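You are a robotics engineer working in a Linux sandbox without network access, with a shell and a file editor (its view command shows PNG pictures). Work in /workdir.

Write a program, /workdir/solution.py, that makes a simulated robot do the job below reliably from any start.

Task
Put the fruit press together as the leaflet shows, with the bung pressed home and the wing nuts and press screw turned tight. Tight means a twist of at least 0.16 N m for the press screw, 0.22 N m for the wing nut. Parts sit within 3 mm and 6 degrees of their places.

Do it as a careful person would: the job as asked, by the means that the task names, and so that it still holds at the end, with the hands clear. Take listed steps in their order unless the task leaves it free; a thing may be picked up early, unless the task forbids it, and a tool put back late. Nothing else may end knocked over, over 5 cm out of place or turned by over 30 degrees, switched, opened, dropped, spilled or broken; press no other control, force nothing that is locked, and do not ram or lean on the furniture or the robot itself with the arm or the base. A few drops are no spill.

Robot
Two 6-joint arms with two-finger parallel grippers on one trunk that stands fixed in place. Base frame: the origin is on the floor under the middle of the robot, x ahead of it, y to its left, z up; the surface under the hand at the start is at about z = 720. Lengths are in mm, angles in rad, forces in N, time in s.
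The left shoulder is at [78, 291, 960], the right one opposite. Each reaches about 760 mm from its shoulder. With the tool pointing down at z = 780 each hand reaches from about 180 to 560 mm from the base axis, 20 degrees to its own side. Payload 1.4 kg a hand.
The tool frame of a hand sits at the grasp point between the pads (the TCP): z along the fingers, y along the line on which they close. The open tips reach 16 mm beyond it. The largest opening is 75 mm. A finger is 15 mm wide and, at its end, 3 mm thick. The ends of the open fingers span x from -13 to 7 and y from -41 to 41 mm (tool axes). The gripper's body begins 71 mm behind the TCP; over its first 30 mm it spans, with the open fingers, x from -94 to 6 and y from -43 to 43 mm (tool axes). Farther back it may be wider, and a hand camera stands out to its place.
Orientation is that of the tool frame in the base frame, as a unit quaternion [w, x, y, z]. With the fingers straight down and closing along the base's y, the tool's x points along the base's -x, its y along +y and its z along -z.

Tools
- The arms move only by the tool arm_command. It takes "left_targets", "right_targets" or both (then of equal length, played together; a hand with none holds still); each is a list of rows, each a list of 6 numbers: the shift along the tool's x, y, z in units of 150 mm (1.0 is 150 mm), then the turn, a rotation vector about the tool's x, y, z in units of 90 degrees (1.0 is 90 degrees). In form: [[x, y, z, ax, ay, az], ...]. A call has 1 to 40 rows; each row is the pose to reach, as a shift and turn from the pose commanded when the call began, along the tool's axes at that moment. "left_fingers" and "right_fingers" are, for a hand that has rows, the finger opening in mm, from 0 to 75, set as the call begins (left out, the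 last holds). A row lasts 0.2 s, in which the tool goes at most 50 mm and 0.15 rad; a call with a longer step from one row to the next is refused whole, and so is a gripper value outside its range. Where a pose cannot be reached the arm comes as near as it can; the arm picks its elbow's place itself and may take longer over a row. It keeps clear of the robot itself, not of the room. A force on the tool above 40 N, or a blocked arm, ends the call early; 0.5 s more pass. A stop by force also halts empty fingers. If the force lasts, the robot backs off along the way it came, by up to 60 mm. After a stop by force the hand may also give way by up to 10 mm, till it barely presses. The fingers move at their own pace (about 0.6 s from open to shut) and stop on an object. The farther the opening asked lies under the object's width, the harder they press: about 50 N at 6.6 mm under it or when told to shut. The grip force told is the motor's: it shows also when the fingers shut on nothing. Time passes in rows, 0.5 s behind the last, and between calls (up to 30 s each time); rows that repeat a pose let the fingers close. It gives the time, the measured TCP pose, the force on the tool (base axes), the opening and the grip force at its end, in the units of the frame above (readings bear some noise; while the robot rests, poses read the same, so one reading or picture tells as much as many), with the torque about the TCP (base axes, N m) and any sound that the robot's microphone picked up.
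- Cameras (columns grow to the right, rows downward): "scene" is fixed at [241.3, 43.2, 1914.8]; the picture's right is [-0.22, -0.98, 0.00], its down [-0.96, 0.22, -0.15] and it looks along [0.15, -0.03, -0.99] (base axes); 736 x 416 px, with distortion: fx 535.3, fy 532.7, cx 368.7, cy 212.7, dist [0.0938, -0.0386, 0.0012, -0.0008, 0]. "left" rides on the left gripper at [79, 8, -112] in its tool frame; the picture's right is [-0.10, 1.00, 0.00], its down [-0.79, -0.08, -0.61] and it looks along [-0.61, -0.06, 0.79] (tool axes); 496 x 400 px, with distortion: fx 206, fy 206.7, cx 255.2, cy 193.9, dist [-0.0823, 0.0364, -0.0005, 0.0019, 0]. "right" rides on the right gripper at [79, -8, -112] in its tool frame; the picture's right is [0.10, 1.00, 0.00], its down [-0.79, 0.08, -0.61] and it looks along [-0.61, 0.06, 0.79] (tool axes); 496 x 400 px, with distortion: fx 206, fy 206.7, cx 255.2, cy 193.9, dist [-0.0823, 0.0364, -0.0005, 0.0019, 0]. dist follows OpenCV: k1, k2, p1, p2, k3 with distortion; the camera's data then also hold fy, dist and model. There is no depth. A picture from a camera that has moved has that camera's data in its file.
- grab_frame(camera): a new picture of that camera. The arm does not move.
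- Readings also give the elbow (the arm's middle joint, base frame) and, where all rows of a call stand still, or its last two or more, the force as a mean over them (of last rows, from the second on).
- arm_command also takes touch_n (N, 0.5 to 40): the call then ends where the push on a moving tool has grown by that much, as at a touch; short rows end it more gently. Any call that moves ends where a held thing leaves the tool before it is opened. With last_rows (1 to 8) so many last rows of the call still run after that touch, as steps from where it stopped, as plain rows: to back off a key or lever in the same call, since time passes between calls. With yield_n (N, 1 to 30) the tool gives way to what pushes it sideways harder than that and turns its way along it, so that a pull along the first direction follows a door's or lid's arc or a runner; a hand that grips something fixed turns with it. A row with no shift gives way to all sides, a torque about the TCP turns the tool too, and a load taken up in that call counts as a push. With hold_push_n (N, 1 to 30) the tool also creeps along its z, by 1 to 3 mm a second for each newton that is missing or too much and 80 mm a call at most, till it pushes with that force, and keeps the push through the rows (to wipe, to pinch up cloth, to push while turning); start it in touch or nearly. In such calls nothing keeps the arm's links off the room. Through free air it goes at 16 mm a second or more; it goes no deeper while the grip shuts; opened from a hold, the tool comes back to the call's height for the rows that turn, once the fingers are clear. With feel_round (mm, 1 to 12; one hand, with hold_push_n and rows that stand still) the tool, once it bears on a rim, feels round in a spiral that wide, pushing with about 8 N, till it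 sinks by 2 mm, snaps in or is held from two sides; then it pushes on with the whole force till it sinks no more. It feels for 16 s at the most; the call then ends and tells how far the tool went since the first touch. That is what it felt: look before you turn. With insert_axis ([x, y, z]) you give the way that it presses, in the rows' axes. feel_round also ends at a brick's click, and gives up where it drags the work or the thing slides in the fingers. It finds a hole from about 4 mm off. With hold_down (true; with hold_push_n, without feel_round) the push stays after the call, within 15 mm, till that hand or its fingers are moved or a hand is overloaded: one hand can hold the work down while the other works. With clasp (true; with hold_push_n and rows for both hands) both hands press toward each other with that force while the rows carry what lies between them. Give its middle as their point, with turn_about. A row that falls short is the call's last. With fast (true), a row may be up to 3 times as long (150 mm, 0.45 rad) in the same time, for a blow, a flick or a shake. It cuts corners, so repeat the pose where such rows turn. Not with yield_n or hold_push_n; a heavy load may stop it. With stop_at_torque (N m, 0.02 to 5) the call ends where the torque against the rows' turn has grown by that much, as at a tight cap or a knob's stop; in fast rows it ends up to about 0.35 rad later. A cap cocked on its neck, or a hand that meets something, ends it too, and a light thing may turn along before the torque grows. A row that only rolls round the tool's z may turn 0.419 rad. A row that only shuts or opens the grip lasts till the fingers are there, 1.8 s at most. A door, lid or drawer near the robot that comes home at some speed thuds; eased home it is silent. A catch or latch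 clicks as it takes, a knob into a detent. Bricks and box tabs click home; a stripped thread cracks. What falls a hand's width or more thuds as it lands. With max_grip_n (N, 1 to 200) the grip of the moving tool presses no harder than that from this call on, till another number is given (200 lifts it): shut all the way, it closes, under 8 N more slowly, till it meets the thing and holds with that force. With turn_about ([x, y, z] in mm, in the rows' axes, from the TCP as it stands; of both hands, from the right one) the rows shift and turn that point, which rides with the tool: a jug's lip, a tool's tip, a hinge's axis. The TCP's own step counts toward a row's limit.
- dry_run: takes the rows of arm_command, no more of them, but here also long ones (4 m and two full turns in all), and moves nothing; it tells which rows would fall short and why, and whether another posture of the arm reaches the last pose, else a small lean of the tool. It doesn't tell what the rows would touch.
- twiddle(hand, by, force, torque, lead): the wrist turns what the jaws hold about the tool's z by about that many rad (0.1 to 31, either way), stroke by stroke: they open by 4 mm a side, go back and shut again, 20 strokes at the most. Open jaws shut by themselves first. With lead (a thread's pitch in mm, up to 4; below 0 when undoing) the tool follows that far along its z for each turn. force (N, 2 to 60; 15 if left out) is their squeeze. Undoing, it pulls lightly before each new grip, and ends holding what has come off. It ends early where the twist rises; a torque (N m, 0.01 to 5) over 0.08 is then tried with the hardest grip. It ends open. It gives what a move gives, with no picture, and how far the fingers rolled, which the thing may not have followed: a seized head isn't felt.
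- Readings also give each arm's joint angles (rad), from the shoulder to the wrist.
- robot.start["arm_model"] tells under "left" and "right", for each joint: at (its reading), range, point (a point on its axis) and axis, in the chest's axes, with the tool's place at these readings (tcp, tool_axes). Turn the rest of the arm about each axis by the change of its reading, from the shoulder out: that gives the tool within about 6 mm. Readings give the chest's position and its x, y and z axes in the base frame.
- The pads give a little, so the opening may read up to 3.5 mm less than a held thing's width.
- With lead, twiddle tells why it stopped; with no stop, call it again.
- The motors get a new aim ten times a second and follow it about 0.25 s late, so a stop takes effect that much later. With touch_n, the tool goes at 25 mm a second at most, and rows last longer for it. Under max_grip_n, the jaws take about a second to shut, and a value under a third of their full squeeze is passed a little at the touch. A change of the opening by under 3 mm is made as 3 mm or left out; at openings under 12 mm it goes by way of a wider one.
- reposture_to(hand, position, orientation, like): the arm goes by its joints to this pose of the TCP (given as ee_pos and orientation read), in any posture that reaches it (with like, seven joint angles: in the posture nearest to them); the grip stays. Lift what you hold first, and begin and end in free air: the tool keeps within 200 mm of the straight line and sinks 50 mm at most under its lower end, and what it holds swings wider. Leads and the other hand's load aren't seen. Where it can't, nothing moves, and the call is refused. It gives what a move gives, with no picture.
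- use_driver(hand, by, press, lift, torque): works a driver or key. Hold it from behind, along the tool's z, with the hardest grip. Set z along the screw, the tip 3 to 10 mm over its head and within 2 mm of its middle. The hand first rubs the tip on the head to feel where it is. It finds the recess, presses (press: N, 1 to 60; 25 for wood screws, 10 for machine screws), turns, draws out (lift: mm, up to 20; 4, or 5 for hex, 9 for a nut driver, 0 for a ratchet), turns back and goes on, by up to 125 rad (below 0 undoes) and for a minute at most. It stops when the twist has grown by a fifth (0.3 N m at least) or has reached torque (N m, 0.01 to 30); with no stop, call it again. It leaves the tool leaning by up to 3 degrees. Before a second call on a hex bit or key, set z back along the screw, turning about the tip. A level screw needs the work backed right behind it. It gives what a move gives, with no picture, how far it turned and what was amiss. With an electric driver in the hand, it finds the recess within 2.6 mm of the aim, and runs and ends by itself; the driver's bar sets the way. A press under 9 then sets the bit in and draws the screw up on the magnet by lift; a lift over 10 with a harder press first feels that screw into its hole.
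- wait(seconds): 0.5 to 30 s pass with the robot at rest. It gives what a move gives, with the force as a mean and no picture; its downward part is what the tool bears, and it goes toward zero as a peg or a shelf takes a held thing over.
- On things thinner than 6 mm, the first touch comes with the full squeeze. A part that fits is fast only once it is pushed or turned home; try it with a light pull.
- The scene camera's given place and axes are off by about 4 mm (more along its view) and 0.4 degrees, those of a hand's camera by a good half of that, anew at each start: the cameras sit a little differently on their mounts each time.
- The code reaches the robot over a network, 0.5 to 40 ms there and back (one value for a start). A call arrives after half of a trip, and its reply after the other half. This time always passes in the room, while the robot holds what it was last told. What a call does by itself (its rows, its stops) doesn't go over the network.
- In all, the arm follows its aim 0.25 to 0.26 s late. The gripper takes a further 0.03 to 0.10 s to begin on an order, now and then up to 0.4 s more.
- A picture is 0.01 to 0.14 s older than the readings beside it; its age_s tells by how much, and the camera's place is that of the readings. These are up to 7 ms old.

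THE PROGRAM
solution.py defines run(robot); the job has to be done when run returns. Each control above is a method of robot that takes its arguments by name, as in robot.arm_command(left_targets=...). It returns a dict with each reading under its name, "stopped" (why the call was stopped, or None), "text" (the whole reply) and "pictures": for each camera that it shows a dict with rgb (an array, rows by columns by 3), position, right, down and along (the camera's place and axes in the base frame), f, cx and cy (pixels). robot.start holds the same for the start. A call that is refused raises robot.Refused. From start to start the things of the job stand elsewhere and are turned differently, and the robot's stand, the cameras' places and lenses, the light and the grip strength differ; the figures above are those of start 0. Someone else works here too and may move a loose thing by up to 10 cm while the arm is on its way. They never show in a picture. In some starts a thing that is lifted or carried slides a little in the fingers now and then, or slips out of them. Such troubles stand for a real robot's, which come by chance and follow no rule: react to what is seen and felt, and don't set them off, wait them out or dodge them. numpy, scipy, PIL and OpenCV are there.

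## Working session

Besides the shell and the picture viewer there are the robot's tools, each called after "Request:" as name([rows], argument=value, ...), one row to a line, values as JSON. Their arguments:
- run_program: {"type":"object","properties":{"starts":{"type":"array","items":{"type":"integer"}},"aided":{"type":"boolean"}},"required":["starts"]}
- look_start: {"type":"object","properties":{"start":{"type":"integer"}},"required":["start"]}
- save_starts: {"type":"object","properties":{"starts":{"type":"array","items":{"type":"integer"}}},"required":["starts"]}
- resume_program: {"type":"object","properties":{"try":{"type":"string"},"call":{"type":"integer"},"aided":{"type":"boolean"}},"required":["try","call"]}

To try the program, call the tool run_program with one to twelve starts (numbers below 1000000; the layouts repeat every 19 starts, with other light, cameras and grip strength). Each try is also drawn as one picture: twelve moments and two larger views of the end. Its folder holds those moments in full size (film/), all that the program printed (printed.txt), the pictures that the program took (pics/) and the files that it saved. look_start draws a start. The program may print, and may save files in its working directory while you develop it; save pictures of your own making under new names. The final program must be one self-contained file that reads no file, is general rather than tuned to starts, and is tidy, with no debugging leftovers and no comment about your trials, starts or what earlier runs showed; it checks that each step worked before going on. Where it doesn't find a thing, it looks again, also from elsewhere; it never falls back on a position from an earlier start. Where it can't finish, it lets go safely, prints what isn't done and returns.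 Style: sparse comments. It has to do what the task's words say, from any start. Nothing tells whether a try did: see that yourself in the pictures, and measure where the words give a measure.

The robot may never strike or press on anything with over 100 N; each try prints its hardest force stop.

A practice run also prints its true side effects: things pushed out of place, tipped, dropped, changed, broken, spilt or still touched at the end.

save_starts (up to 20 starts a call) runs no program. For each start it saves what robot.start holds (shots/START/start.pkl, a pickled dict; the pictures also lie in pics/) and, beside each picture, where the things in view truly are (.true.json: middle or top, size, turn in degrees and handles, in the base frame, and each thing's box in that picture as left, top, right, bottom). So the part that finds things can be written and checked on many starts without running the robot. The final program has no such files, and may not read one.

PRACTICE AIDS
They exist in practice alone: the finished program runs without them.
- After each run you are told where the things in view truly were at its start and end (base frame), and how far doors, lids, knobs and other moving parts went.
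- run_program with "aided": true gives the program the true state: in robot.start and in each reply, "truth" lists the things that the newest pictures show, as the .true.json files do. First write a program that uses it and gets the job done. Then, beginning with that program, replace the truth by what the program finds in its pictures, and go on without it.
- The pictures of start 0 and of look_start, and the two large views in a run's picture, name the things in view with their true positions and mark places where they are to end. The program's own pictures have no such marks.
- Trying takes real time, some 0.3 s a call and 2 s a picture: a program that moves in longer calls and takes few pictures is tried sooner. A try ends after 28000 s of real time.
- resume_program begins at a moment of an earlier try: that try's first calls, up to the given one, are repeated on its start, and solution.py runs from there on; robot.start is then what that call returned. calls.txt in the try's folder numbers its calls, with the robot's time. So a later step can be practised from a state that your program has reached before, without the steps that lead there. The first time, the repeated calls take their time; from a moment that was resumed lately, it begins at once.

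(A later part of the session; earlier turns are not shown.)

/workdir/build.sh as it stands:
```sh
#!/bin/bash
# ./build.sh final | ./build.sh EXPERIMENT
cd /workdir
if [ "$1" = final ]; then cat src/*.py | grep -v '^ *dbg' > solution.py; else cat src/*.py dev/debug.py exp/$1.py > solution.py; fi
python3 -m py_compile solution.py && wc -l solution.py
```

```bash
cd /workdir; cat src/e_vision.py
```

```text
# ---------------------------------------------------------------- pictures

# Brightness, red to green and green to blue, as logarithms against the table: middle and spread.
COLOURS = {
    "steel": ((0.55, -0.145, -0.15), (0.5, 0.06, 0.06)),
    "brown": ((-0.7, 0.22, 0.2), (0.4, 0.09, 0.14)),
    "wood": ((-0.1, 0.17, 0.34), (0.5, 0.08, 0.11)),
    "red": ((-0.4, 0.8, 0.0), (0.9, 0.35, 0.2)),
    "black": ((-0.7, -0.11, -0.12), (0.45, 0.07, 0.07)),
    "brass": ((0.2, 0.06, 0.55), (0.9, 0.09, 0.22)),
    "cream": ((0.85, -0.12, -0.02), (0.35, 0.06, 0.07)),
}
WORK_AREA = (240.0, 770.0, -470.0, 620.0)


def around(point, half):
    return point[0] - half, point[0] + half, point[1] - half, point[1] + half


class View:
    def __init__(self, picture, mount, q, balls):
        self.mount, self.q, self.balls = mount, q, balls
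        self.pose = mount.camera(q, mount.errors)
        self.focal = np.array([picture["f"], picture.get("fy", picture["f"])])
        self.centre = np.array([picture["cx"], picture["cy"]], float)
        self.dist = np.array(picture.get("dist", np.zeros(5)), float)
        self.rgb = cv2.GaussianBlur(picture["rgb"].astype(np.float32), (0, 0), 0.6)
        self.root = np.sqrt(self.rgb + 10)
        self.size = np.array(self.rgb.shape[1::-1])
        self.maps = {}

    @property
    def eye(self):
        return self.pose[:3, 3]

    def project(self, points):
        local = (points - self.eye) @ self.pose[:3, :3]
        depth = np.maximum(local[..., 2], 1e-3)
        x, y = (np.clip(local[..., i] / depth, -2, 2) for i in (0, 1))
        k1, k2, p1, p2, k3 = self.dist
        r = x * x + y * y
        g = np.maximum(1 + r * (k1 + r * (k2 + r * k3)), 0.7) + 2 * (p1 * y + p2 * x)
        return np.stack([x * g + p2 * r, y * g + p1 * r], -1) * self.focal + self.centre

    def inside(self, uv):
        return ((uv > 3) & (uv < self.size - 4)).all(-1)

    def open_to(self, points):
        """Which points are in the picture and not behind an arm."""
        clear = self.inside(self.project(points))
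        balls = carry(self.pose, self.balls[:, :3]) - self.eye
        clear[clear] = ~pierced(points[clear] - self.eye, balls, self.balls[:, 3]).any(1)
        return clear

    def sample(self, image, uv, method=cv2.INTER_LINEAR):
        uv = uv.astype(np.float32)
        return np.concatenate([cv2.remap(image, uv[i:i + 30000], None, method) for i in range(0, len(uv), 30000)])

    def pixel_size(self, point):
        return np.linalg.norm(point - self.eye) / self.focal[0]

    def colour(self, name):
        """How much each pixel looks like the colour, 0 to 1."""
        if "tone" not in self.maps:
            logs = np.log(self.rgb + 8)
            table = at_height(grid(np.arange(290, 660, 15), np.arange(-400, 500, 15)), TABLE)
            table = table[self.open_to(table)]
            logs -= np.median(self.sample(logs, self.project(table)[None])[0] if len(table) > 30 else logs, 0 if len(table) > 30 else (0, 1))
            self.maps["tone"] = logs @ np.float32([[1 / 3, 1, 0], [1 / 3, -1, 1], [1 / 3, 0, -1]])
        if name not in self.maps:
            middle, width = np.float32(COLOURS[name])
            self.maps[name] = np.exp(-0.25 * (((self.maps["tone"] - middle) / width) ** 2).sum(2) ** 1.5)
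        return self.maps[name]

    def grain(self, blur):
        """The direction of the edge at each pixel, as a vector at twice its angle."""
        if blur not in self.maps:
            gx, gy = (cv2.Sobel(self.root, -1, i, 1 - i) / 8 for i in (1, 0))
            tensor = np.dstack([(gx * gx - gy * gy).sum(2), 2 * (gx * gy).sum(2), (gx * gx + gy * gy).sum(2)])
            tensor /= tensor[..., 2:] + 0.12
            self.maps[blur] = cv2.GaussianBlur(tensor[..., :2], (0, 0), blur)
        return self.maps[blur]

    def normals(self, points, tangents):
        along = unit(self.project(points + 0.5 * tangents) - self.project(points))
        return along[..., ::-1] * [-1, 1]

    def support(self, points, normals, blur):
        """Summed agreement of the picture with each set of edge points."""
        grain = self.sample(self.grain(blur), self.project(points).reshape(-1, points.shape[-2], 2))
        nx, ny = np.moveaxis(normals, -1, 0)
        grain = grain.reshape(points.shape[:-1] + (2,))
        return (grain[..., 0] * (nx * nx - ny * ny) + grain[..., 1] * 2 * nx * ny).sum(-1)

    def match(self, uv, normals, reach):
        """How far along its normal the nearest clear edge lies from each point, and how clear it is."""
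        steps = np.arange(-reach - 1.5, reach + 1.51, 0.5)
        lines = uv[:, None] + normals[:, None] * steps[:, None]
        along = normals[:, None, ::-1] * [1, -1]
        profile = sum(self.sample(self.root, lines + k * along, cv2.INTER_CUBIC) for k in (-1, 0, 1)) / 3
        slope = np.linalg.norm(profile[:, 2:] - profile[:, :-2], axis=2)
        peak = (slope[:, 1:-1] >= slope[:, 2:]) & (slope[:, 1:-1] > slope[:, :-2])
        merit = peak * np.minimum(slope[:, 1:-1], 1.5) * np.exp(-(steps[2:-2] / reach) ** 2)
        i, j = np.arange(len(uv)), merit.argmax(1) + 1
        a, b, c = slope[i, j - 1], slope[i, j], slope[i, j + 1]
        fine = np.clip(0.25 * (a - c) / np.minimum(a - 2 * b + c, -1e-6), -0.5, 0.5)
        return steps[j + 1] + fine, peak.any(1) * np.clip((b - 0.15) / 0.5, 0, 1)


class Room:
    """What stands where, and the fitting of that to pictures."""

    def __init__(self, arms):
        self.arms, self.things = arms, []

    def add(self, part, local=None, holder=None):
        self.things.append(Thing(part, local, holder))
        return self.things[-1]

    def known(self):
        return [thing for thing in self.things if thing.found]

    def hidden(self, eye, points, things):
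        hidden = np.zeros(len(points), bool)
        if things:
            poses = np.array([thing.pose for thing in things])
            middles = carry(poses, [[thing.part.middle] for thing in things])[:, 0]
            near = pierced(points - eye, middles - eye, np.array([thing.part.size for thing in things]))
            for thing, M, rays in zip(things, inv(poses), near.T):
                rays = rays & ~hidden
                if rays.any():
                    hidden[rays] = thing.part.hides(carry(M, eye), carry(M, points[rays]))
        return hidden

    def covered(self, view, points, things=None):
        covered = ~view.open_to(points)
        covered[~covered] = self.hidden(view.eye, points[~covered], self.known() if things is None else things)
        return covered

    def outline(self, view, things):
        """The edge points of things that the view shows, their directions and whose they are."""
        points, tangents, owners = [np.zeros((0, 3))], [np.zeros((0, 3))], [np.zeros(0, int)]
        for k, thing in enumerate(things):
            M = thing.pose
            p, t = thing.part.edges(carry(inv(M), view.eye))
            points.append(carry(M, p))
            tangents.append(t @ M[:3, :3].T)
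            owners.append(np.full(len(p), k))
        points, tangents, owners = np.vstack(points), np.vstack(tangents), np.concatenate(owners)
        shown = ~self.covered(view, points) & (np.abs((unit(points - view.eye) * tangents).sum(1)) < 0.985)
        return points[shown], tangents[shown], owners[shown]

    def family(self, thing):
        return [other for other in self.known() if other.rides(thing)]

    def agreement(self, views, thing):
        """How well the views bear the thing out, 0 to 1, and how many edge points they show of it."""
        hits, count = 0.0, 0
        for view in views:
            points, tangents, _ = self.outline(view, [thing])
            if len(points):
                normals = view.normals(points, tangents)
                gap, weight = view.match(view.project(points), normals, 1.5)
                grain = view.sample(view.grain(0.5), view.project(points)[None])[0]
                lined_up = (grain * np.c_[normals[:, 0] ** 2 - normals[:, 1] ** 2, 2 * normals.prod(1)]).sum(1)
                hits += ((weight > 0.05) * (lined_up > 0.5 * np.linalg.norm(grain, axis=1)) * np.exp(-(gap / 0.9) ** 4)).sum()
                count += len(points)
        return hits / (count + 3), count

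    def tint(self, views, thing):
        """How much of the thing shows its colour."""
        values, others = [], [other for other in self.known() if other is not thing]
        spots = carry(thing.pose, thing.part.spots)
        for view in views:
            shown = spots[~self.covered(view, spots, others)]
            if len(shown):
                values += list(view.sample(view.colour(thing.part.colour), view.project(shown)[None])[0])
        return np.sum(values) / (len(values) + 1)

    def shade(self, views, point):
        """How bright a small spot is against the surface round it, as a logarithm."""
        probes, ratios = point + at_height(np.r_[ngon(2, 4), ngon(10, 8)], 0), [0.0]
        for view in views:
            if view.open_to(probes).all():
                light = np.log(view.sample(view.rgb, view.project(probes)[None])[0].mean(1) + 8)
                ratios.append(light[:4].mean() - np.median(light[4:]))
        return np.mean(ratios)

    def adjust(self, views, movers, marks=(), reaches=(3, 2, 1.5), learn=False):
        """Fits the movers (thing: spread) to the views. With marks, things that stay, it fits the cameras too."""
        things = [t for t in self.known() if t in marks or any(t.rides(mover) for mover in movers)]
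        cameras = learn or bool(marks)
        mounts = list(dict.fromkeys(view.mount for view in views)) if cameras else []
        bases = {**movers, **{m: np.linalg.cholesky(m.doubt) for m in mounts},
                 **{view: view.mount.jitter for view in views if cameras}}
        ends = np.cumsum([basis.shape[1] for basis in bases.values()])
        slot = {key: slice(end - basis.shape[1], end) for (key, basis), end in zip(bases.items(), ends)}
        x, first = np.zeros(ends[-1]), {thing: thing.pose for thing in movers}
        links = {view: np.zeros((6, len(x))) for view in views}
        given = {view: view.mount.camera(view.q, view.mount.errors) for view in views}
        for view in views if cameras else []:
            probes = [view.mount.camera(view.q, view.mount.errors + 0.01 * d) for d in bases[view.mount].T]
            links[view][:, slot[view.mount]] = 100 * displacement(given[view], np.array(probes)).T
            links[view][:, slot[view]] = bases[view]
        if cameras:
            stack = np.vstack([links[view] / np.repeat([1, 0.003], 3)[:, None] for view in views])
            moved = np.concatenate([displacement(given[view], view.pose) / np.repeat([1, 0.003], 3) for view in views])
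            x = np.linalg.solve(stack.T @ stack + 1e-3 * np.eye(len(x)), stack.T @ moved)

        def apply():
            for thing, basis in movers.items():
                thing.put(displaced(first[thing], basis @ x[slot[thing]]), thing.holder)
            for view in views if cameras else []:
                errors = view.mount.errors + bases[view.mount] @ x[slot[view.mount]]
                view.pose = displaced(view.mount.camera(view.q, errors), bases[view] @ x[slot[view]])

        information = np.eye(len(x))
        for reach in reaches:
            found = {}
            for view in views:
                points, tangents, owners = self.outline(view, things)
                if len(points):
                    uv, normals = view.project(points), view.normals(points, tangents)
                    gap, weight = view.match(uv, normals, reach)
                    local = inv(np.array([t.pose for t in things]))[owners] @ np.c_[points, np.ones(len(uv))][..., None]
                    found[view] = local, owners, uv + normals * gap[:, None], normals, weight
            for _ in range(2):
                information, pull = np.eye(len(x)), -x
                poses = np.array([thing.pose for thing in things])
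                for view, (local, owners, target, normals, weight) in found.items():
                    points = (poses[owners] @ local)[:, :3, 0]
                    uv = view.project(points)
                    gap = ((target - uv) * normals).sum(1)
                    rate = np.stack([((view.project(points + d) - uv) * normals).sum(1) for d in 0.1 * np.eye(3)], 1) * 10
                    J = -np.c_[rate, np.cross(points - view.eye, rate)] @ links[view]
                    for thing, basis in movers.items():
                        own = np.array([t.rides(thing) for t in things])[owners]
                        J[own, slot[thing]] = np.c_[rate, np.cross(points - thing.pose[:3, 3], rate)][own] @ basis
                    w = weight / (1 + (gap / (0.3 * reach)) ** 2) ** 2 / 0.6 ** 2
                    information = information + J.T @ (J * w[:, None])
                    pull = pull + J.T @ (w * gap)
                x = x + np.linalg.solve(information, pull)
                apply()
        doubt = np.linalg.inv(information)
        for mount in mounts if learn else []:
            mount.errors = mount.errors + bases[mount] @ x[slot[mount]]
            mount.doubt = bases[mount] @ doubt[slot[mount], slot[mount]] @ bases[mount].T

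    def swivel(self, view, things, limit):
        """Turns the view's camera, by up to limit degrees, to where it best shows the things."""
        for half, step, blur in ((limit, 0.9, 2.5), (1.0, 0.33, 1.0)):
            points, tangents, _ = self.outline(view, things)
            if len(points) < 30:
                return
            thin = len(points) // 160 + 1
            points, tangents = points[::thin], tangents[::thin]
            spins = turn(np.radians(grid(span(half, step), span(half, step), span(half, 2 * step))) @ view.pose[:3, :3].T)
            scores = view.support((points - view.eye) @ spins + view.eye, view.normals(points, tangents), blur)
            view.pose = pose(spins[scores.argmax()] @ view.pose[:3, :3], view.eye)

    def choose(self, views, thing, poses, blur):
        """Puts the thing at the one of these poses that the views bear out best."""
        moves, scores = poses @ inv(thing.pose), np.zeros(len(poses))
        for view in views:
            points, tangents, _ = self.outline(view, self.family(thing))
            if len(points) > 5:
                thin = len(points) // 100 + 1
                for i in range(0, len(poses), 1500):
                    M = moves[i:i + 1500]
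                    moved = carry(M, points[::thin])
                    normals = view.normals(moved, tangents[::thin] @ np.swapaxes(M[:, :3, :3], 1, 2))
                    scores[i:i + 1500] += view.support(moved, normals, blur)
        if scores.any():
            thing.put(poses[scores.argmax()], thing.holder)

    def best_views(self, views, point, size, n=3):
        """The views that show the place most closely."""
        probes = point + np.r_[at_height(ngon(0.6 * size, 6), 0), [12 * UP]]
        merits = [(~self.covered(view, probes)).mean() ** 2 / view.pixel_size(point) for view in views]
        return [views[i] for i in np.argsort(merits)[::-1][:n] if merits[i] > 0]

    def vacant(self, view):
        """The pixels that show none of the known things."""
        mask = np.ones(view.rgb.shape[:2], np.uint8)
        for thing in self.known():
            for solid in thing.part.solids:
                corners = carry(thing.pose, solid)
                if ((corners - view.eye) @ view.pose[:3, 2]).min() > 20:
                    cv2.fillConvexPoly(mask, cv2.convexHull(np.int32(view.project(corners).round())), 0)
        return np.float32(cv2.erode(mask, np.ones((3, 3))))

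    def hints(self, views, thing, area, level):
        """Places in the area where the colours suggest the thing, best first, each with a way to lie."""
        x0, x1, y0, y1 = area
        step = 1.5 if thing.part.size < 30 else 3.0
        xs, ys = np.arange(x0, x1, step), np.arange(y0, y1, step)
        places, hints = grid(xs, ys), []
        masks = [self.vacant(view) if level == TABLE else np.ones_like(view.rgb[..., 0]) for view in views]
        for rest, period, face in thing.part.rests:
            points = at_height(places, level + face)
            coarse = points.reshape(len(xs), len(ys), 3)[2::4, 2::4]
            total, weights = 0.0, 5e-2
            for view, mask in zip(views, masks):
                shown = np.float32(view.open_to(coarse.reshape(-1, 3))).reshape(coarse.shape[:2])
                if shown.any():
                    uv = view.project(points).reshape(len(xs), len(ys), 2)
                    weight = cv2.resize(shown, uv.shape[1::-1]) * view.sample(mask, uv) / view.pixel_size(points.mean(0))
                    total, weights = total + weight * view.sample(view.colour(thing.part.colour), uv), weights + weight
            if np.ndim(total) == 0:
                break
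            plan, best = np.float32(total / weights), np.zeros((len(xs), len(ys)), np.float32)
            half = int(thing.part.size / step) + 8
            for yaw in np.arange(0, period or 1, 15):
                mask = np.zeros((2 * half + 1,) * 2, np.uint8)
                for solid in thing.part.solids:
                    corners = carry(pose(rz(yaw)) @ rest, solid)[:, 1::-1] / step + half
                    cv2.fillConvexPoly(mask, cv2.convexHull(np.int32(corners.round())), 1)
                ring = cv2.dilate(mask, np.ones((11, 11))) - cv2.dilate(mask, np.ones((3, 3)))
                best = np.maximum(best, cv2.filter2D(plan, -1, np.float32(mask / mask.sum() - 0.8 * ring / ring.sum())))
            peaks = np.flatnonzero((best == cv2.dilate(best, np.ones((13, 13)))) & (best > 0.06))
            hints += [(best.flat[i], places[i], rest, period) for i in peaks]
        return [hint[1:] for hint in sorted(hints, key=lambda hint: -hint[0])]

    def try_at(self, views, thing, place, rest, period, level, half):
        """Tries all turns and small shifts of the thing about a place, and leaves it at the best."""
        pixel = min(view.pixel_size(np.r_[place, level]) for view in views)
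        step = max(1.5 * pixel, half / 5)
        shifts = at_height(grid(span(half, step), span(half, step)), 0)
        turns = span(15, min(15, np.degrees(1.5 * step / thing.part.size))) if period else np.zeros(1)
        best = (-np.inf,)
        for yaw in np.arange(0, period or 1, 30):
            thing.put(pose(rz(yaw), (*place, level)) @ rest)
            centre, scores, count = np.r_[place, level], 0.0, 15
            for view in views:
                points, tangents, _ = self.outline(view, self.family(thing))
                if len(points):
                    thin = len(points) // 120 + 1
                    spun = (points[::thin] - centre) @ np.swapaxes(rz(turns), 1, 2) + centre
                    normals = view.normals(spun, tangents[::thin] @ np.swapaxes(rz(turns), 1, 2))
                    scores = scores + view.support(spun[:, None] + shifts[:, None], normals[:, None], 1.0)
                    count += spun.shape[1]
            if count > 15 and scores.max() / count > best[0]:
                i, j = np.unravel_index(scores.argmax(), scores.shape)
                best = scores.max() / count, pose(rz(yaw + turns[i]), centre + shifts[j]) @ rest
        if len(best) > 1:
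            thing.put(best[1])

    def merit(self, views, thing):
        fit, count = self.agreement(views, thing)
        return fit * min(1.0, 0.5 + self.tint(views, thing) / 0.4) * min(1.0, count / 50 if len(views) > 1 else count / 25)

    def absent(self, view, thing):
        """Whether the view plainly shows the thing's place without it."""
        others = [other for other in self.known() if not other.rides(thing)]
        shown = ~self.covered(view, carry(thing.pose, thing.part.spots), others)
        return shown.mean() > 0.5 and self.tint([view], thing) < 0.08 and self.agreement([view], thing)[0] < 0.2

    def refine(self, views, thing, reaches=(3, 2, 1.5)):
        """Fits a thing that rests on something level, also turned end for end, and tells how well it fits."""
        results, centre = [], pose(p=thing.middle)
        for start in [thing.pose] + [centre @ pose(rz(180)) @ inv(centre) @ thing.pose] * thing.part.lopsided:
            thing.put(start, thing.holder)
            self.adjust(views, {thing: spread(4, 4, 0.4, az=8)}, reaches=reaches)
            results.append((self.merit(views, thing), thing.local))
        merit, thing.local = max(results, key=lambda result: result[0])
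        return merit

    def search(self, views, thing, area=WORK_AREA, level=TABLE, least=0.42, shun=()):
        """Looks for the thing, unless it is borne out best where it is. If it isn't found, it keeps no place."""
        best, known = (least, None), thing.pose if thing.found else None
        thing.local = thing.holder = None
        taken = self.known()
        hints = [hint for hint in self.hints(views, thing, area, level)
                 if self.room_at(np.r_[hint[0], level + 5], taken) > 0
                 and all(np.linalg.norm(hint[0] - place[:2]) > 15 for place in shun)]
        for hint in [None] * (known is not None) + hints[:5]:
            thing.local = None
            near = self.best_views(views, np.r_[hint[0] if hint else known[:2, 3], level + 15], thing.part.size)
            if not near:
                continue
            if hint:
                self.try_at(near, thing, *hint, level, 6 + thing.part.size / 8)
            else:
                thing.put(known)
            merit = self.refine(near, thing)
            dbg("  try", thing, merit)
            if merit > best[0] and self.room_at(carry(thing.pose, thing.part.spots), taken) > -1.5:
                best = merit, thing.pose
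            if best[0] > 0.62:
                break
        thing.local = best[1]
        return thing.found

    def room_at(self, points, things):
        points = np.atleast_2d(points)
        return self.clearance(np.c_[points, np.zeros(len(points))], things, floor=False)

    def clearance(self, balls, things, cap=40.0, floor=True):
        """The least distance of each set of balls from the things and the table."""
        flat = balls.reshape(-1, 4)
        gaps = np.minimum(flat[:, 2] - flat[:, 3] - TABLE, cap) if floor else np.full(len(flat), cap)
        for thing in things:
            reach = thing.part.size + cap + flat[:, 3]
            near = np.flatnonzero(((flat[:, :3] - thing.middle) ** 2).sum(1) < reach ** 2)
            for frame, (hx, hy, hz, corner, wall) in thing.part.bulk if len(near) else []:
                x, y, z = (np.abs(carry(inv(thing.pose @ frame), flat[near, :3])) - [hx - corner, hy - corner, hz]).T
                side = np.hypot(np.maximum(x, 0), np.maximum(y, 0)) + np.minimum(np.maximum(x, y), 0) - corner
                side = np.maximum(side, -side - wall)
                gap = np.hypot(np.maximum(side, 0), np.maximum(z, 0)) + np.minimum(np.maximum(side, z), 0)
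                gaps[near] = np.minimum(gaps[near], gap - flat[near, 3])
        return gaps.reshape(balls.shape[:-1]).min(-1)
```

```bash
cd /workdir; cat src/g_job.py src/h_carry.py src/i_steps.py
```

```text
# ---------------------------------------------------------------- looking and moving

# Tool place, heading and tilt of the left hand's first looks; the right hand's are their mirror image.
SURVEY = (((340, 400, 1000), 0, 0), ((470, 330, 1010), -25, 22), ((340, 150, 1000), 20, 0),
          ((420, 60, 1010), -15, 28), ((330, 60, 990), -75, 5))
PARK = ((230, 520, 1010), 10, 5)


class Hands:
    def __init__(self, robot):
        self.robot = robot
        self.left, self.right = self.arms = [Arm(robot, side) for side in ("left", "right")]
        self.scene = Mount(robot.start["pictures"]["scene"])
        self.room = room = Room(self.arms)
        self.planner = Planner(room)
        self.base, self.rack, self.cage, self.beam, self.ram, self.strainer, self.block, self.bung, self.leaflet = (
            room.add(make()) for make in
            (make_base, make_rack, make_cage, make_beam, make_ram, make_strainer, make_block, make_bung, make_leaflet))
        stave, nut = make_stave(), make_nut()
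        self.staves = [room.add(stave, pocket, self.rack) for pocket in POCKETS]
        self.nuts = [room.add(nut), room.add(nut)]
        self.screw = room.add(make_screw(), pose(rz(90), (0, 0, 4)), self.block)

    def view(self, picture, arm=None):
        mount = arm or self.scene
        q = arm and arm.chain.ik(camera_pose(picture) @ inv(arm.lens)) - TRAIL * arm.slack
        balls = np.vstack([other.balls(other.q, other.gap) for other in self.arms])
        eye = arm.pose @ arm.lens @ nudge(arm.errors[11:]) if arm else mount.camera(q, mount.errors)
        balls = np.c_[carry(inv(eye), balls[:, :3]), balls[:, 3] + (1.5 if arm else 8)]
        return View(picture, mount, q, balls[np.linalg.norm(balls[:, :3], axis=1) > balls[:, 3] + 25])

    def snap(self, arm=None):
        name = arm.side if arm else "scene"
        return self.view(self.robot.grab_frame(camera=name)["pictures"][name], arm)

    def look(self, arm, at=None):
        """A picture by the hand's camera. Laid over the press and the thing, it corrects the hand's place."""
        room, earlier = self.room, arm.correction
        arm.correction = np.eye(4)
        view = self.snap(arm)
        if at is None:
            return view
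        given, place, results = view.pose, at.local, []
        loose = spread(0.5, 0.5, 0.2, az=0.4) if at.rides(self.base) else spread(2, 2, 0.2, az=150 / at.part.size)
        movers = {} if at is self.base else {at: loose}
        shown = [self.base] + [thing for mover in movers for thing in room.family(mover)]
        for coarse in (False, True):
            view.pose, at.local = earlier @ given, place
            if coarse and at.rides(self.base):
                room.swivel(view, shown, 1.5)
            elif coarse:
                room.choose([view], at, pose(p=grid(span(5, 1), span(5, 1), span(2, 1))) @ at.pose, 1.0)
                height = at.pose[2, 3] - (place if at.holder is None else at.holder.pose @ place)[2, 3]
                view.pose = shift(z=-height) @ view.pose
                at.put(shift(z=-height) @ at.pose, at.holder)
            room.adjust([view], movers, [self.base], reaches=(3.5, 2.5, 1.5))
            results.append((sum(np.prod(room.agreement([view], thing)) for thing in shown), view.pose, at.local))
        _, view.pose, at.local = max(results, key=lambda result: result[0])
        arm.correction = view.pose @ inv(given)
        dbg("  camera", (view.pose @ inv(given) @ arm.pose - arm.pose)[:3, 3], np.degrees(displacement(given, view.pose)[3:]), results[0][0], results[1][0], movers and at)
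        return view

    def posture(self, arm, place, yaw, tilt):
        return arm.chain.ik(pose(pointing(arm.sign * yaw, tilt), np.multiply(place, [1, arm.sign, 1])))

    def park(self, arm):
        q = self.posture(arm, *PARK)
        if np.abs(arm.q - q).max() > 0.1:
            arm.sweep(self.planner.route(arm, q, arm.gap))

    def travel(self, arm, q, fingers=None):
        for other in self.arms:
            if other is not arm:
                self.park(other)
        arm.correction = np.eye(4)
        arm.sweep(self.planner.route(arm, q, max(arm.gap, fingers or 0)), fingers=fingers, rest=2)

    def survey(self):
        """Finds all things, and with them the errors of the arms and cameras."""
        room = self.room
        views = [self.view(self.robot.start["pictures"]["scene"])]
        for arm in self.arms:
            arm.sweep([self.posture(arm, *PARK)])
        views.append(self.snap())
        large = [self.base, self.rack, self.cage, self.beam, self.ram, self.strainer, self.block]
        shots = {}
        for arm in self.arms:
            shots[arm] = []
            for place in SURVEY:
                arm.sweep([self.posture(arm, *place)], fingers=75, rest=2)
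                shots[arm].append(self.snap(arm))
            arm.sweep([self.posture(arm, (380, 300, 1030), 0, 15), self.posture(arm, *PARK)])
        for _ in range(3):
            for thing in large:
                if not thing.found:
                    room.search(views, thing)
            for arm in self.arms:
                views += self.align(arm, shots[arm], views, [thing for thing in large if thing.found])
            if all(thing.found for thing in large) and not any(shots.values()):
                break
        if not (self.base.found and all(arm.aligned for arm in self.arms)):
            raise Failed("the press was not found")
        self.find_leaflet(views)
        for thing in large:
            if thing is not self.base and not (thing.found and room.search(views, thing, around(thing.middle, 75))):
                room.search(views, thing)
        room.adjust(views, {thing: spread(5, 5, 0.3, az=2) for thing in large if thing.found}, learn=True)
        sides = [self.base.pose @ pose(rz(yaw)) for yaw in (0, 180)]
        self.base.put(min(sides, key=lambda M: room.shade(views, carry(M, [DRAIN, 0, FLOOR - 2]))))
        for thing in (*self.nuts, self.bung):
            room.search(views, thing, least=0.33)
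        dbg("SURVEY", self)
        return views

    def find_leaflet(self, views):
        middle = self.base.pose[:2, 3] + [190, 150]
        self.leaflet.put(on_table(*middle))
        for half, step, blur in (((130, 260, 18), (14, 14, 4.5), 3.0), ((14, 14, 4), (3, 3, 1), 1.0)):
            x, y, yaw = grid(*map(span, half, step)).T
            poses = self.leaflet.pose @ pose(rz(yaw), np.c_[x, y, 0 * x])
            self.room.choose(self.room.best_views(views, carry(self.leaflet.pose, [50, 0, 110]), 20, 2) + views[1:2],
                             self.leaflet, poses, blur)
        self.room.adjust(views, {self.leaflet: spread(5, 5, az=2)})
        dbg("leaflet", self.leaflet, self.room.agreement(views, self.leaflet))

    def align(self, arm, shots, views, things):
        """Takes from shots those that can be laid over the things, and returns them."""
        room, good = self.room, []
        marks = [member for thing in things for member in room.family(thing)]
        for view in sorted(shots, key=lambda view: -len(room.outline(view, marks)[0])):
            guide = good or [other for other in views if other.mount is arm]
            errors, doubt = arm.errors, arm.doubt
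            if guide:
                room.adjust(guide, {}, marks, reaches=(1.5,), learn=True)
            view.pose = arm.camera(view.q, arm.errors)
            arm.errors, arm.doubt = errors, doubt
            room.swivel(view, marks, 3.5 if guide else 8.0)
            room.adjust([view], {}, marks, reaches=(5, 4, 3, 2))
            fits = np.array([room.agreement([view], thing) for thing in things])
            dbg("  align", arm.side, fits[:, 0] @ fits[:, 1] / (fits[:, 1].sum() + 30), fits.T)
            if fits[:, 0] @ fits[:, 1] / (fits[:, 1].sum() + 30) > 0.42:
                good.append(view)
                shots.remove(view)
                arm.aligned = True
        if good:
            room.adjust(views + good, {thing: spread(5, 5, 0.3, az=2) for thing in things}, marks)
        return good

    def vantage(self, point, distances, apart_from=None):
        """Takes a hand to where its camera sees the point well, and returns that arm."""
        options, probes = [], point + np.r_[at_height(ngon(14, 5), 3), [8 * UP]]
        things = [thing for thing in self.room.known() if np.linalg.norm(thing.middle - point) > 5]
        yaw, tilt, distance = grid(np.arange(-120, 121, 20), np.arange(-25, 46, 10), distances).T
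        for arm in self.arms:
            tools = pose(pointing(yaw, tilt), point) @ pose(p=-arm.lens[:3, 3] - np.outer(distance, [-0.25, 0, 0.97]))
            stack = arm.solve(tools, exact=False)
            cost = distance / 60 + np.abs(tilt + 10) / 30 + 0.2 * np.abs(stack - arm.q).sum(1)
            usable = arm.chain.margin(stack) > 0.15
            options += [(price, arm, q) for price, q in zip(cost[usable], stack[usable])]
        for _, arm, q in sorted(options, key=lambda option: option[0]):
            eye = arm.camera(q, arm.errors)[:3, 3]
            fresh = apart_from is None or np.linalg.norm(eye - apart_from) > 80
            if fresh and self.planner.clearance(arm, q, arm.gap) > 20 and not self.room.hidden(eye, probes, things).any():
                self.travel(arm, q)
                return arm
        return None

    def lost(self):
        return [thing for thing in self.room.things if thing.local is None and thing is not self.leaflet]

    def find(self):
        """Looks for the things without a place, from one side after another."""
        refuted = []
        for view in self.lookouts() if self.lost() else ():
            for thing in self.lost():
                if self.discover(view, thing, refuted):
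                    place = thing.middle
                    dbg("FIND?", thing)
                    if not self.confirm(view, thing):
                        refuted.append(place)
                        thing.local = thing.holder = None
                dbg("FIND", thing)
            dbg_view(self.room, view)
            if not self.lost():
                return
        if self.lost():
            raise Failed(f"the {self.lost()[0].part.name} was not found")

    def discover(self, view, thing, refuted):
        room, areas = self.room, [(WORK_AREA, TABLE, 0.45)]
        if thing.last_seen is not None:
            local, holder = thing.last_place
            if isinstance(holder, Thing) and holder.found:
                thing.local, thing.holder = local, holder
                doubted = any(np.linalg.norm(thing.middle - place) < 5 for place in refuted)
                if not doubted and room.merit([view], thing) > 0.45:
                    return True
            thing.local = thing.holder = None
            areas.insert(0, (around(thing.last_seen, 140), TABLE, 0.36))
            if thing.part.size < 55:
                areas.append((around(self.base.middle, 85), TABLE + FLOOR, 0.45))
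        return any(room.search([view], thing, *area, refuted) for area in areas)

    def confirm(self, view, thing):
        """Takes a second, closer look at a thing that was found."""
        arm = self.vantage(thing.middle, np.array([140, 190, 250]) + thing.part.size, view.eye)
        if arm is None:
            return True
        view = self.look(arm, thing.holder)
        dbg_view(self.room, view)
        if thing.holder:
            return self.room.merit([view], thing) > 0.33
        level = TABLE + FLOOR * (carry(thing.pose, thing.part.corners)[:, 2].min() > TABLE + FLOOR / 2)
        return self.room.search([view], thing, around(thing.middle, 30 + thing.part.size / 2), level, 0.33)

    def lookouts(self):
        """Pictures from where the hands are, from above, and then of what is still unseen of the table."""
        x0, x1, y0, y1 = WORK_AREA
        cells = at_height(grid(np.arange(x0 + 40, x1, 20), np.arange(y0 + 60, y1, 20)), TABLE + FLOOR + 4)
        wanted = np.ones(len(cells))
        for thing in self.lost():
            if thing.last_seen is not None:
                wanted += 30 * np.exp(-(np.linalg.norm((cells - thing.last_seen)[:, :2], axis=1) / 130) ** 4)
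        near = np.linalg.norm(cells[:, None] - cells, axis=2) < 70
        for arm in self.arms:
            yield self.look(arm)
        yield self.snap()
        for _ in range(14):
            centre = np.argmax(wanted * (near @ wanted))
            wanted[centre] = 0
            arm = self.vantage(cells[centre], (230, 290, 350))
            if arm:
                view = self.look(arm)
                wanted[(np.linalg.norm(cells - view.eye, axis=1) < 380) & ~self.room.covered(view, cells)] *= 0.15
                yield view


# ---------------------------------------------------------------- taking and putting

HOVER = 8.0
HAND_EDGE = np.array([[8, 0, 16], [-5, 0, 16], [-94, 0, -48.0]])


class Carrier(Hands):
    def spot(self, arm, thing):
        """Looks at a thing that is to be taken, and at its neighbours."""
        room, root = self.room, thing.holder or thing
        view = self.look(arm, root)
        if thing.holder:
            room.adjust([view], {thing: spread(0.7, 0.7, 0.5, 1.5, 1.5, 2)}, reaches=(2, 1.5))
        elif thing.part.lopsided:
            room.refine([view], thing)
        fit, count = room.agreement([view], thing)
        dbg("  spot", thing, fit, count, room.tint([view], thing))
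        dbg_view(room, view)
        place = thing.middle
        for other in room.known():
            if other.holder is None and other not in (self.base, self.leaflet):
                if np.linalg.norm(other.middle - place) < 130 + other.part.size and room.absent(view, other):
                    dbg("  absent", other)
                    other.lose()
        if thing.found and count > 20 and fit < 0.25:
            thing.lose()
        if self.lost():
            raise Failed(f"the {self.lost()[0].part.name} is not where it was")

    def clear_above(self, thing, tool):
        """By how much the tool must rise to have its fingers just above the thing."""
        top = carry(thing.pose, thing.part.corners)[:, 2].max()
        return float(np.clip(top + 10 - carry(tool, HAND_EDGE)[:, 2].min(), 10, 45))

    def take(self, arm, thing, grasp, width):
        rise, opening = Stop(thing.pose).rise, width + 14
        self.travel(arm, arm.solve(shift(z=rise) @ thing.pose @ grasp), opening)
        close = self.clear_above(thing, thing.pose @ grasp)
        for height in (close, 0):
            planned = thing.pose @ grasp
            self.spot(arm, thing)
            goal = thing.pose @ grasp
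            if np.abs(displacement(planned, goal) * np.repeat([1, 30], 3)).max() > 10:
                raise Failed(f"the {thing.part.name} lies otherwise")
            if not height:
                arm.settle(shift(z=close) @ goal, 1.2, (0, 0, 10))
            arm.line(shift(z=height) @ goal, 20 if height else 8, free=bool(height))
        arm.settle(goal, 1.0, (0, 0, 10), 2, free=False)
        dbg("  at grasp", arm.miss(goal))
        error = offset(inv(arm.pose) @ goal) * [1, 0, 1, 0, 1, 0]
        arm.relax(0)
        dbg("  gap", arm.gap, width)
        if not -5 < arm.gap - width < 2.5:
            arm.fingers(opening)
            raise Failed(f"the {thing.part.name} was missed")
        aside = self.planner.way_out(thing)
        thing.holder, thing.local, arm.cargo = arm, nudge(error) @ inv(grasp), thing
        if aside.any():
            dbg("  aside", aside)
            arm.line(pose(p=aside) @ arm.pose, 8, free=False)
        arm.line(shift(z=rise) @ arm.pose, 15, free=False)

    def inspect(self, arm, view):
        """Fits the held thing to the view. It may have slid in the fingers."""
        room, thing = self.room, arm.cargo
        before, results = thing.local, []
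        drop, swing = grid(np.arange(-3, 14, 1.0), span(30, 1.5)).T
        down = unit(-arm.pose[2, :3] * [1, 0, 1])
        for slides in (None, pose(ry(swing), np.outer(drop, down))):
            thing.local = before
            if slides is not None:
                room.choose([view], thing, arm.pose @ slides @ before, 1.0)
            room.adjust([view], {thing: spread_about(arm.pose, thing.pose, x=1.2, y=1, z=1.2, ax=1, ay=4, az=1)})
            results.append((*room.agreement([view], thing), thing.local))
        fit, count, thing.local = results[int(results[1][0] > 1.15 * results[0][0] + 0.03)]
        dbg("  in hand", offset(thing.local @ inv(before)) * np.repeat([1, 57.3], 3), results[0][0], results[1][0], count)
        dbg_view(room, view)

    def sight(self, arm, stop):
        """Looks at the held thing and its place together; gives the tool's pose that puts it there."""
        self.inspect(arm, self.look(arm, stop.on))
        return stop.where @ inv(arm.cargo.local)

    def approach(self, arm, stop):
        """Brings the held thing to just above the place where it enters."""
        self.travel(arm, arm.solve(shift(z=stop.rise) @ stop.where @ inv(arm.cargo.local)))
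        above = shift(z=stop.entry + HOVER)
        goal = self.sight(arm, stop)
        arm.line(above @ goal, 12)
        for _ in range(3 if stop.on else 0):
            goal = self.sight(arm, stop)
            if arm.miss(above @ goal, arm.foot)[2] > HOVER - 2:
                arm.line(shift(z=HOVER + 4) @ arm.pose, 8, free=False)
            dbg("  off", arm.miss(above @ goal, arm.foot))
            near = np.linalg.norm(arm.miss(goal, arm.foot)[:2]) < 4
            arm.settle(above @ goal, 0.7, arm.foot)
            if near:
                break
        dbg("  settled", arm.miss(above @ goal, arm.foot))
        return goal

    def wiggle(self, arm, goal, radius, push=2.0):
        """Takes the foot of the held thing round a circle, bearing down lightly."""
        turns = np.linspace(0, 2 * np.pi, 9)[:-1]
        circle = radius * np.c_[np.cos(turns), np.sin(turns), 0 * turns]
        arm.follow(arm.solve(pose(p=np.r_[circle, 0.6 * circle, [[0, 0, 0]]]) @ goal), (arm.foot, -push * UP), False)

    def lower(self, arm, goal, entry):
        """Lowers the held thing into its place, feeling round where it catches."""
        radii, drift = [1.2, 2, 2, 3, 3, 4, 2.5, 1.5], np.zeros(3)
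        left = -arm.miss(goal, arm.foot)[2]
        while left > 2.5:
            if np.linalg.norm(arm.miss(goal, arm.foot)[:2]) > 7:
                raise Failed(f"the {arm.cargo.part.name} went astray")
            height = max(left - (HOVER + 6 if left > entry else 22), -2)
            arm.line(pose(p=drift + height * UP) @ goal, 5 if left > entry else 8, free=False)
            left = -arm.miss(goal, arm.foot)[2]
            dbg("  lower", height, arm.miss(goal, arm.foot), arm.force)
            caught = left
            while left > max(height, 0) + 3.2 and left > caught - 4:
                if not radii:
                    raise Failed(f"the {arm.cargo.part.name} doesn't go in")
                if left > entry - 4:
                    drift[:2] = np.clip(drift + 0.6 * arm.miss(goal, arm.foot), -6, 6)[:2]
                self.wiggle(arm, pose(p=drift + max(left - 4, -2) * UP) @ goal, radii.pop(0))
                left = -arm.miss(goal, arm.foot)[2]
                dbg("  wiggle", arm.miss(goal, arm.foot), arm.force)
            if height < 0 and left < 3.2:
                return
            drift[:] = 0

    def release(self, arm, stop):
        thing = arm.cargo
        arm.relax()
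        arm.cargo = None
        thing.put(stop.where if stop.lands is None else stop.lands, stop.on)
        arm.fingers(arm.gap + stop.spare + 1.5)
        top = shift(z=stop.rise) @ arm.pose
        arm.line(shift(z=self.clear_above(thing, arm.pose) + 8) @ arm.pose, 8, free=False)
        if stop.on:
            self.check(self.look(arm, stop.on), thing, stop.entry)
        arm.line(top, 20, free=False)

    def bring(self, thing, goals, middles=(), taste=None):
        """Carries the thing to just above one of the goals, if need be putting it down to take it anew."""
        for _ in range(6):
            plan = self.planner.plan(thing, goals, middles, self.arms, taste)
            if plan is None:
                raise Failed(f"no way to carry the {thing.part.name}")
            _, arm, grasp, width, stop = plan
            if arm.cargo is None:
                self.take(arm, thing, grasp, width)
            goal = self.approach(arm, stop)
            if stop in goals:
                return arm, stop, goal
            self.lower(arm, goal, stop.entry)
            self.release(arm, stop)
        raise Failed(f"the {thing.part.name} can't be taken the right way")

    def place(self, thing, goals, middles=(), taste=None):
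        arm, stop, goal = self.bring(thing, goals, middles, taste)
        self.lower(arm, goal, stop.entry)
        self.release(arm, stop)

    def check(self, view, thing, entry):
        """Makes sure that a thing sits in its place and not above it."""
        room, seat, results = self.room, thing.pose, []
        for heights in ([0], np.arange(5, entry + 12, 1.5)):
            room.choose([view], thing, pose(p=np.outer(heights, UP)) @ seat, 1.0)
            room.adjust([view], {thing: spread(0.7, 0.7, 1.5, 1.5, 1.5, 1)})
            results.append((room.agreement([view], thing)[0], thing.pose))
            dbg("PLACED", thing, offset(inv(seat) @ thing.pose) * np.repeat([1, 57.3], 3), *room.agreement([view], thing))
            thing.put(seat, thing.holder)
        dbg_view(room, view)
        fit, where = results[int(results[1][0] > 1.15 * results[0][0] + 0.03)]
        if fit < 0.3 and room.agreement([view], thing)[1] > 12:
            thing.lose()
            raise Failed(f"the {thing.part.name} is not in its place")
        if where[2, 3] > seat[2, 3] + 4:
            thing.put(where, thing.holder)
            raise Failed(f"the {thing.part.name} is not seated")

    def withdraw(self):
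        """After a mishap: takes the hands straight up, with what they still hold."""
        for arm in self.arms:
            low = carry(arm.pose, HAND_EDGE)[:, 2].min()
            if arm.cargo and arm.gap < 3:
                arm.cargo.lose()
                arm.cargo = None
            if arm.cargo:
                low = min(low, carry(arm.cargo.pose, arm.cargo.part.corners)[:, 2].min())
            if low < ABOVE_ALL - 10:
                arm.line(shift(z=ABOVE_ALL - low) @ arm.pose, 15, free=False)

    def attempt(self, step, *details):
        for tries_left in range(6, -1, -1):
            try:
                self.withdraw()
                self.find()
                return step(*details)
            except Failed as why:
                dbg("FAILED", why)
                if not tries_left:
                    raise


# ---------------------------------------------------------------- the leaflet's steps

def upright_hand(arm, tools):
    return np.maximum(np.degrees(np.arccos(-tools[:, 2, 2])) - 45, 0) / 15


class Job(Carrier):
    def fit_strainer(self):
        self.place(self.strainer, [Stop(pose(rz(yaw), (0, 0, FLOOR)), self.base, 18) for yaw in (0, 120, 240)])

    def fit_cage(self):
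        self.place(self.cage, [Stop(pose(rz(yaw), (0, 0, FLOOR)), self.base, 20) for yaw in (90, -90)])

    def slot_order(self):
        """The slots that take a stave by its narrow sides come first, while there is room beside them."""
        way = unit((self.cage.middle - self.right.chain.shoulder)[:2])
        along = [(self.cage.pose @ slot)[:2, 0] @ way for slot in SLOTS]
        return [SLOTS[k] for k in np.argsort([-abs(a) - 0.01 * a for a in along])]

    def fit_stave(self, slot):
        seat = self.cage.pose @ slot
        goals = [Stop(shift(z=drop) @ slot @ pose(rz(yaw)), self.cage, 72 - drop, seat @ pose(rz(yaw)), cost, 6)
                 for drop, cost in ((0, 0), (8, 0.3), (18, 1.5)) for yaw in (0, 180)]
        loose = [stave for stave in self.staves if stave.holder is not self.cage]
        pockets = [Stop(pocket, self.rack, 25) for pocket in POCKETS
                   if all(np.linalg.norm((self.rack.pose @ pocket - stave.pose)[:3, 3]) > 15 for stave in loose)]
        loose = [stave for stave in loose if stave.holder is not self.rack][:1] or loose
        dbg("SLOT", heading(seat[:3, 0]))
        dbg_quiet(True)
        for middles in ([], pockets):
            plans = [self.planner.plan(stave, goals, middles, self.arms, upright_hand) for stave in loose]
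            costs = [plan[0] if plan else NO_WAY for plan in plans]
            if min(costs) < 4.6:
                break
        dbg_quiet(False)
        far = [np.linalg.norm(stave.middle - self.right.chain.shoulder) for stave in loose]
        self.place(loose[np.argmin(costs - 0.004 * np.array(far))], goals, pockets, upright_hand)

    def fit_ram(self):
        self.place(self.ram, [Stop(pose(rz(yaw), (0, 0, FLOOR + 20)), self.base, 78) for yaw in (0, 120, 240)])

    def fit_beam(self):
        self.place(self.beam, [Stop(pose(rz(yaw), (0, 0, SHOULDER)), self.base, 30) for yaw in (90, -90)])
```

```bash
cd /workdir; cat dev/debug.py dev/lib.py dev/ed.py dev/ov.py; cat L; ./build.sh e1
```

```text
import pickle, time, os, sys
np.set_printoptions(precision=2, suppress=True, linewidth=200)
DEV = dict(n=0, calls=0, t=0.0, live=True)
def fmt(a):
    if isinstance(a, (float, np.floating)): return "%.2f" % a
    if isinstance(a, np.ndarray) and a.shape == (4, 4): return "[%.1f %.1f %.1f yaw %.1f slant %.1f]" % (*a[:3, 3], heading(a[:3, 0]), slant(a))
    if isinstance(a, np.ndarray): return str(a).replace("\n", "")
    if isinstance(a, Thing): return a.part.name + (fmt(a.pose) if a.found else "[?]")
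    if isinstance(a, Arm): return a.side
    if isinstance(a, Hands): return " ".join(fmt(t) for t in a.room.things if t.part.name != "stave") + "".join("\n  %s %s" % (m.side, fmt(m.errors * np.repeat([1, 57.3, 1, 57.3], [3, 8, 3, 3]))) for m in a.arms)
    return str(a)
def dbg_quiet(on): DEV['quiet'] = on
def dbg(*a):
    if DEV.get('quiet'): return
    print("%d/%d %.0f" % (DEV["calls"], DEV["n"], DEV["t"]), *map(fmt, a), flush=True, file=DEV.get("log") or sys.stdout)
def overlay(room, v, sc=2, at=None, half=40, text="", things=None, balls=False):
    im = cv2.resize(v.rgb[:, :, ::-1].clip(0, 255).astype(np.uint8), None, fx=sc, fy=sc, interpolation=cv2.INTER_CUBIC)
    P = room.outline(v, room.known() if things is None else things)[0]
    for p in (v.project(P) + .5) * sc - .5: cv2.circle(im, tuple(np.round(p * 8).astype(int)), 6 if sc < 3 else 8, (0, 255, 0), -1, cv2.LINE_AA, 3)
    if balls:
        for b in v.balls:
            if b[2] > 20: cv2.circle(im, tuple(((v.project(carry(v.pose, b[:3])) + .5) * sc).astype(int)), int(b[3] / b[2] * v.focal[0] * sc), (255, 200, 0), 1)
    if at is not None: im = cv2.getRectSubPix(im, (2 * half * sc, 2 * half * sc), tuple((v.project(np.array(at, float)) + .5) * sc))
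    if v.mount.side != "scene": im = im[::-1, ::-1]
    im = np.ascontiguousarray(im); cv2.putText(im, str(text), (3, 18), 0, .6, (0, 255, 255), 1); return im
def dbg_view(room, v, text=""):
    cv2.imwrite(DEV.get("dir", ".") + "/o%03d.jpg" % getattr(v, "n", DEV["n"]), overlay(room, v, 3, text="%d %s" % (getattr(v, "n", DEV["n"]), text)), [1, 88])
class Tap:
    """Records every call and reply, for replay."""
    def __init__(s, robot):
        s.robot, s.start, s.Refused = robot, robot.start, robot.Refused
        DEV["log"] = open("log.txt", "w")
        s.f = open("tape.pkl", "wb"); pickle.dump(robot.start, s.f)
    def __getattr__(s, name):
        def call(**k):
            r = getattr(s.robot, name)(**k)
            DEV["calls"] += 1; DEV["n"] += name == "grab_frame"; DEV["t"] = r.get("time", DEV["t"])
            keep = dict(r) if name == "grab_frame" else {a: b for a, b in r.items() if a != "pictures"}
            pickle.dump((name, k, keep), s.f); s.f.flush()
            if r.get("stopped") or any("reach" in a for a in r): dbg("STOPPED", r.get("stopped"), [b for a, b in r.items() if "reach" in a])
            snd = [(a, b) for a, b in r.items() if "sound" in a or "heard" in a]
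            if snd: dbg("SOUND", snd)
            return r
        return call
def tilt_of(M): return "(hd %.0f tilt %.0f)" % (heading(np.cross(M[:3, 1], UP)), np.degrees(np.arctan2(M[2, 0], -M[2, 2]) * -1))
def save_state(h, name):
    th = h.room.things; ref = lambda x: None if x is None else x.side if isinstance(x, Arm) else th.index(x)
    pickle.dump(dict(things=[(t.local, ref(t.holder)) for t in th], scene=(h.scene.errors, h.scene.doubt), dev={k: DEV[k] for k in ("n", "calls", "t")},
        arms=[{k: (ref(v) if k == "cargo" else v) for k, v in vars(a).items() if k not in ("robot", "chain")} for a in h.arms],
        extra={k: v for k, v in vars(h).items() if k in ("spots",)}), open(name, "wb"))
def load_state(h, name):
    S = pickle.load(open(name, "rb")); th = h.room.things
    ref = lambda x: None if x is None else getattr(h, x) if isinstance(x, str) else th[x]
    for t, (l, o) in zip(th, S["things"]): t.local, t.holder = l, ref(o)
    h.scene.errors, h.scene.doubt = S["scene"]; DEV.update(S["dev"]); vars(h).update(S["extra"])
    for a, d in zip(h.arms, S["arms"]): vars(a).update(d); a.cargo = ref(a.cargo)
def dbg_weigh(a, path, travelled, free):
    if a.cargo and free and travelled[1:4].all():
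        u = a.strain(path, carry(a.cargo.local, a.cargo.part.middle), UP)[-1]; s = (path[-1] - a.q + a.sag) * travelled
        dbg("  weigh", a.cargo.part.name, a.cargo.part.weight + u @ s / (u @ u), "short", np.degrees(path[-1] - a.q), "sag", np.degrees(a.sag))
import sys,glob,pickle,os,time
os.environ['OMP_NUM_THREADS']=os.environ['OPENBLAS_NUM_THREADS']='1'
for f in sorted(glob.glob('/workdir/src/*.py'))+['/workdir/dev/debug.py']: exec(compile(open(f).read(),f,'exec'))
DEV['dir']='/workdir/tmp'
def sheet(ims,cols,name='a'):
    h=max(i.shape[0] for i in ims); w=max(i.shape[1] for i in ims)
    ims=[np.pad(i,((0,h-i.shape[0]),(0,w-i.shape[1]),(0,0))) for i in ims]
    while len(ims)%cols: ims.append(ims[0]*0)
    cv2.imwrite(f'/workdir/tmp/{name}.png',np.vstack([np.hstack(ims[i:i+cols]) for i in range(0,len(ims),cols)]))
class End(BaseException): pass
def folder(run,start='*'): return glob.glob(f'/workdir/runs/{int(run):03d}_start{start}')[0]
class Replay:
    class Refused(Exception): pass
    def __init__(s,run,start='*',until=1e9):
        s.f=open(folder(run,start)+'/tape.pkl','rb'); s.start=pickle.load(s.f); s.until=until; DEV.update(n=0,calls=0,t=0.)
    def __getattr__(s,name):
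        def call(**k):
            if DEV['calls']>=s.until: raise End('until')
            try: n,_,r=pickle.load(s.f)
            except EOFError: raise End('tape out')
            if n!=name: raise End(f'diverged at {DEV["calls"]}: {name} for {n}')
            DEV['calls']+=1; DEV['n']+=name=='grab_frame'; DEV['t']=r.get('time',DEV['t']); return r
        return call
def tape(run,start='*'):
    f=open(folder(run,start)+'/tape.pkl','rb'); out=[('start',{},pickle.load(f))]
    while True:
        try: out.append(pickle.load(f))
        except EOFError: return out
def plot(curves,w=260,h=260,dots=True,title=''):
    im=np.full((h,w,3),255,np.uint8); A=np.vstack([np.c_[x,y] for x,y in curves]); lo,hi=A.min(0),A.max(0); hi=hi+1e-6
    f=lambda x,y: np.int32((np.c_[x,y]-lo)/(hi-lo)*[w-20,-(h-34)]+[10,h-16])
    if lo[1]<0<hi[1]: cv2.polylines(im,[f([lo[0],hi[0]],[0,0])],False,(200,200,200))
    for (x,y),c in zip(curves,itertools.cycle([(200,0,0),(0,0,220),(0,150,0),(0,150,200),(150,0,150),(0,0,0)])):
        if dots!='only': cv2.polylines(im,[f(x,y)],False,c,1,cv2.LINE_AA)
        if dots:
            for p in f(x,y): cv2.circle(im,tuple(p),1,c,-1)
    cv2.putText(im,'%s y %.2f..%.2f'%(title,lo[1],hi[1]),(2,12),0,.4,(0,0,0)); cv2.putText(im,'x %.2f..%.2f'%(lo[0],hi[0]),(2,h-3),0,.4,(0,0,0)); return im
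import io,contextlib,types
def replay(run,st,until=1e9,hook=None):
    """Runs the run's own solution.py on its tape; returns its module namespace with ['H']."""
    G={}; exec(compile(open(folder(run,st)+'/solution.py').read(),'sol','exec'),G)
    R=Replay(run,st,until); G['DEV']=DEV; DEV['log']=io.StringIO(); G['Tap']=lambda r:r; G['save_state']=lambda *a:None
    G['dbg_view']=lambda room,v,text='': hook and hook(G,room,v)
    try: G['run'](R)
    except End as e: print('replay end:',e)
    DEV['log']=None; return G
def sub(f,a,b,n=1):
    s=open('/workdir/src/'+f).read(); assert s.count(a)>=1,(f,a); open('/workdir/src/'+f,'w').write(s.replace(a,b,n))
def swap(f,start,end,new):
    s=open('/workdir/src/'+f).read(); a=s.index(start); b=s.index(end,a+1) if end else len(s); open('/workdir/src/'+f,'w').write(s[:a]+new+s[b:])
import sys,cv2,glob,numpy as np
# ov.py RUN START cols scale n1 n2 ...  (optional crop via env C=x0,y0,x1,y1 in picture px)
import os
d=glob.glob('/workdir/runs/%03d_start%s*'%(int(sys.argv[1]),sys.argv[2]))[0]; cols=int(sys.argv[3]); sc=float(sys.argv[4]); ims=[]
for n in sys.argv[5:]:
    a=cv2.imread(d+'/o%03d.jpg'%int(n))
    if os.environ.get('C'): x0,y0,x1,y1=[3*int(v) for v in os.environ['C'].split(',')]; a=a[y0:y1,x0:x1].copy(); cv2.putText(a,n,(3,30),0,1,(0,255,255),2)
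    ims.append(cv2.resize(a,None,fx=sc/3,fy=sc/3,interpolation=cv2.INTER_AREA))
h=max(i.shape[0] for i in ims); w=max(i.shape[1] for i in ims); ims=[np.pad(i,((0,h-i.shape[0]),(0,w-i.shape[1]),(0,0))) for i in ims]
while len(ims)%cols: ims.append(ims[0]*0)
cv2.imwrite('/workdir/tmp/a.png',np.vstack([np.hstack(ims[i:i+cols]) for i in range(0,len(ims),cols)]))
#!/bin/bash
f=$(ls -d /workdir/runs/$(printf %03d $1)_start$2*| head -1)/log.txt
if [ -n "$4" ]; then sed -n "/$3/,/$4/p" $f; else sed -n "/${3:-SURVEY}/,\$p" $f; fi | cut -c1-${W:-170}
1954 solution.py
```

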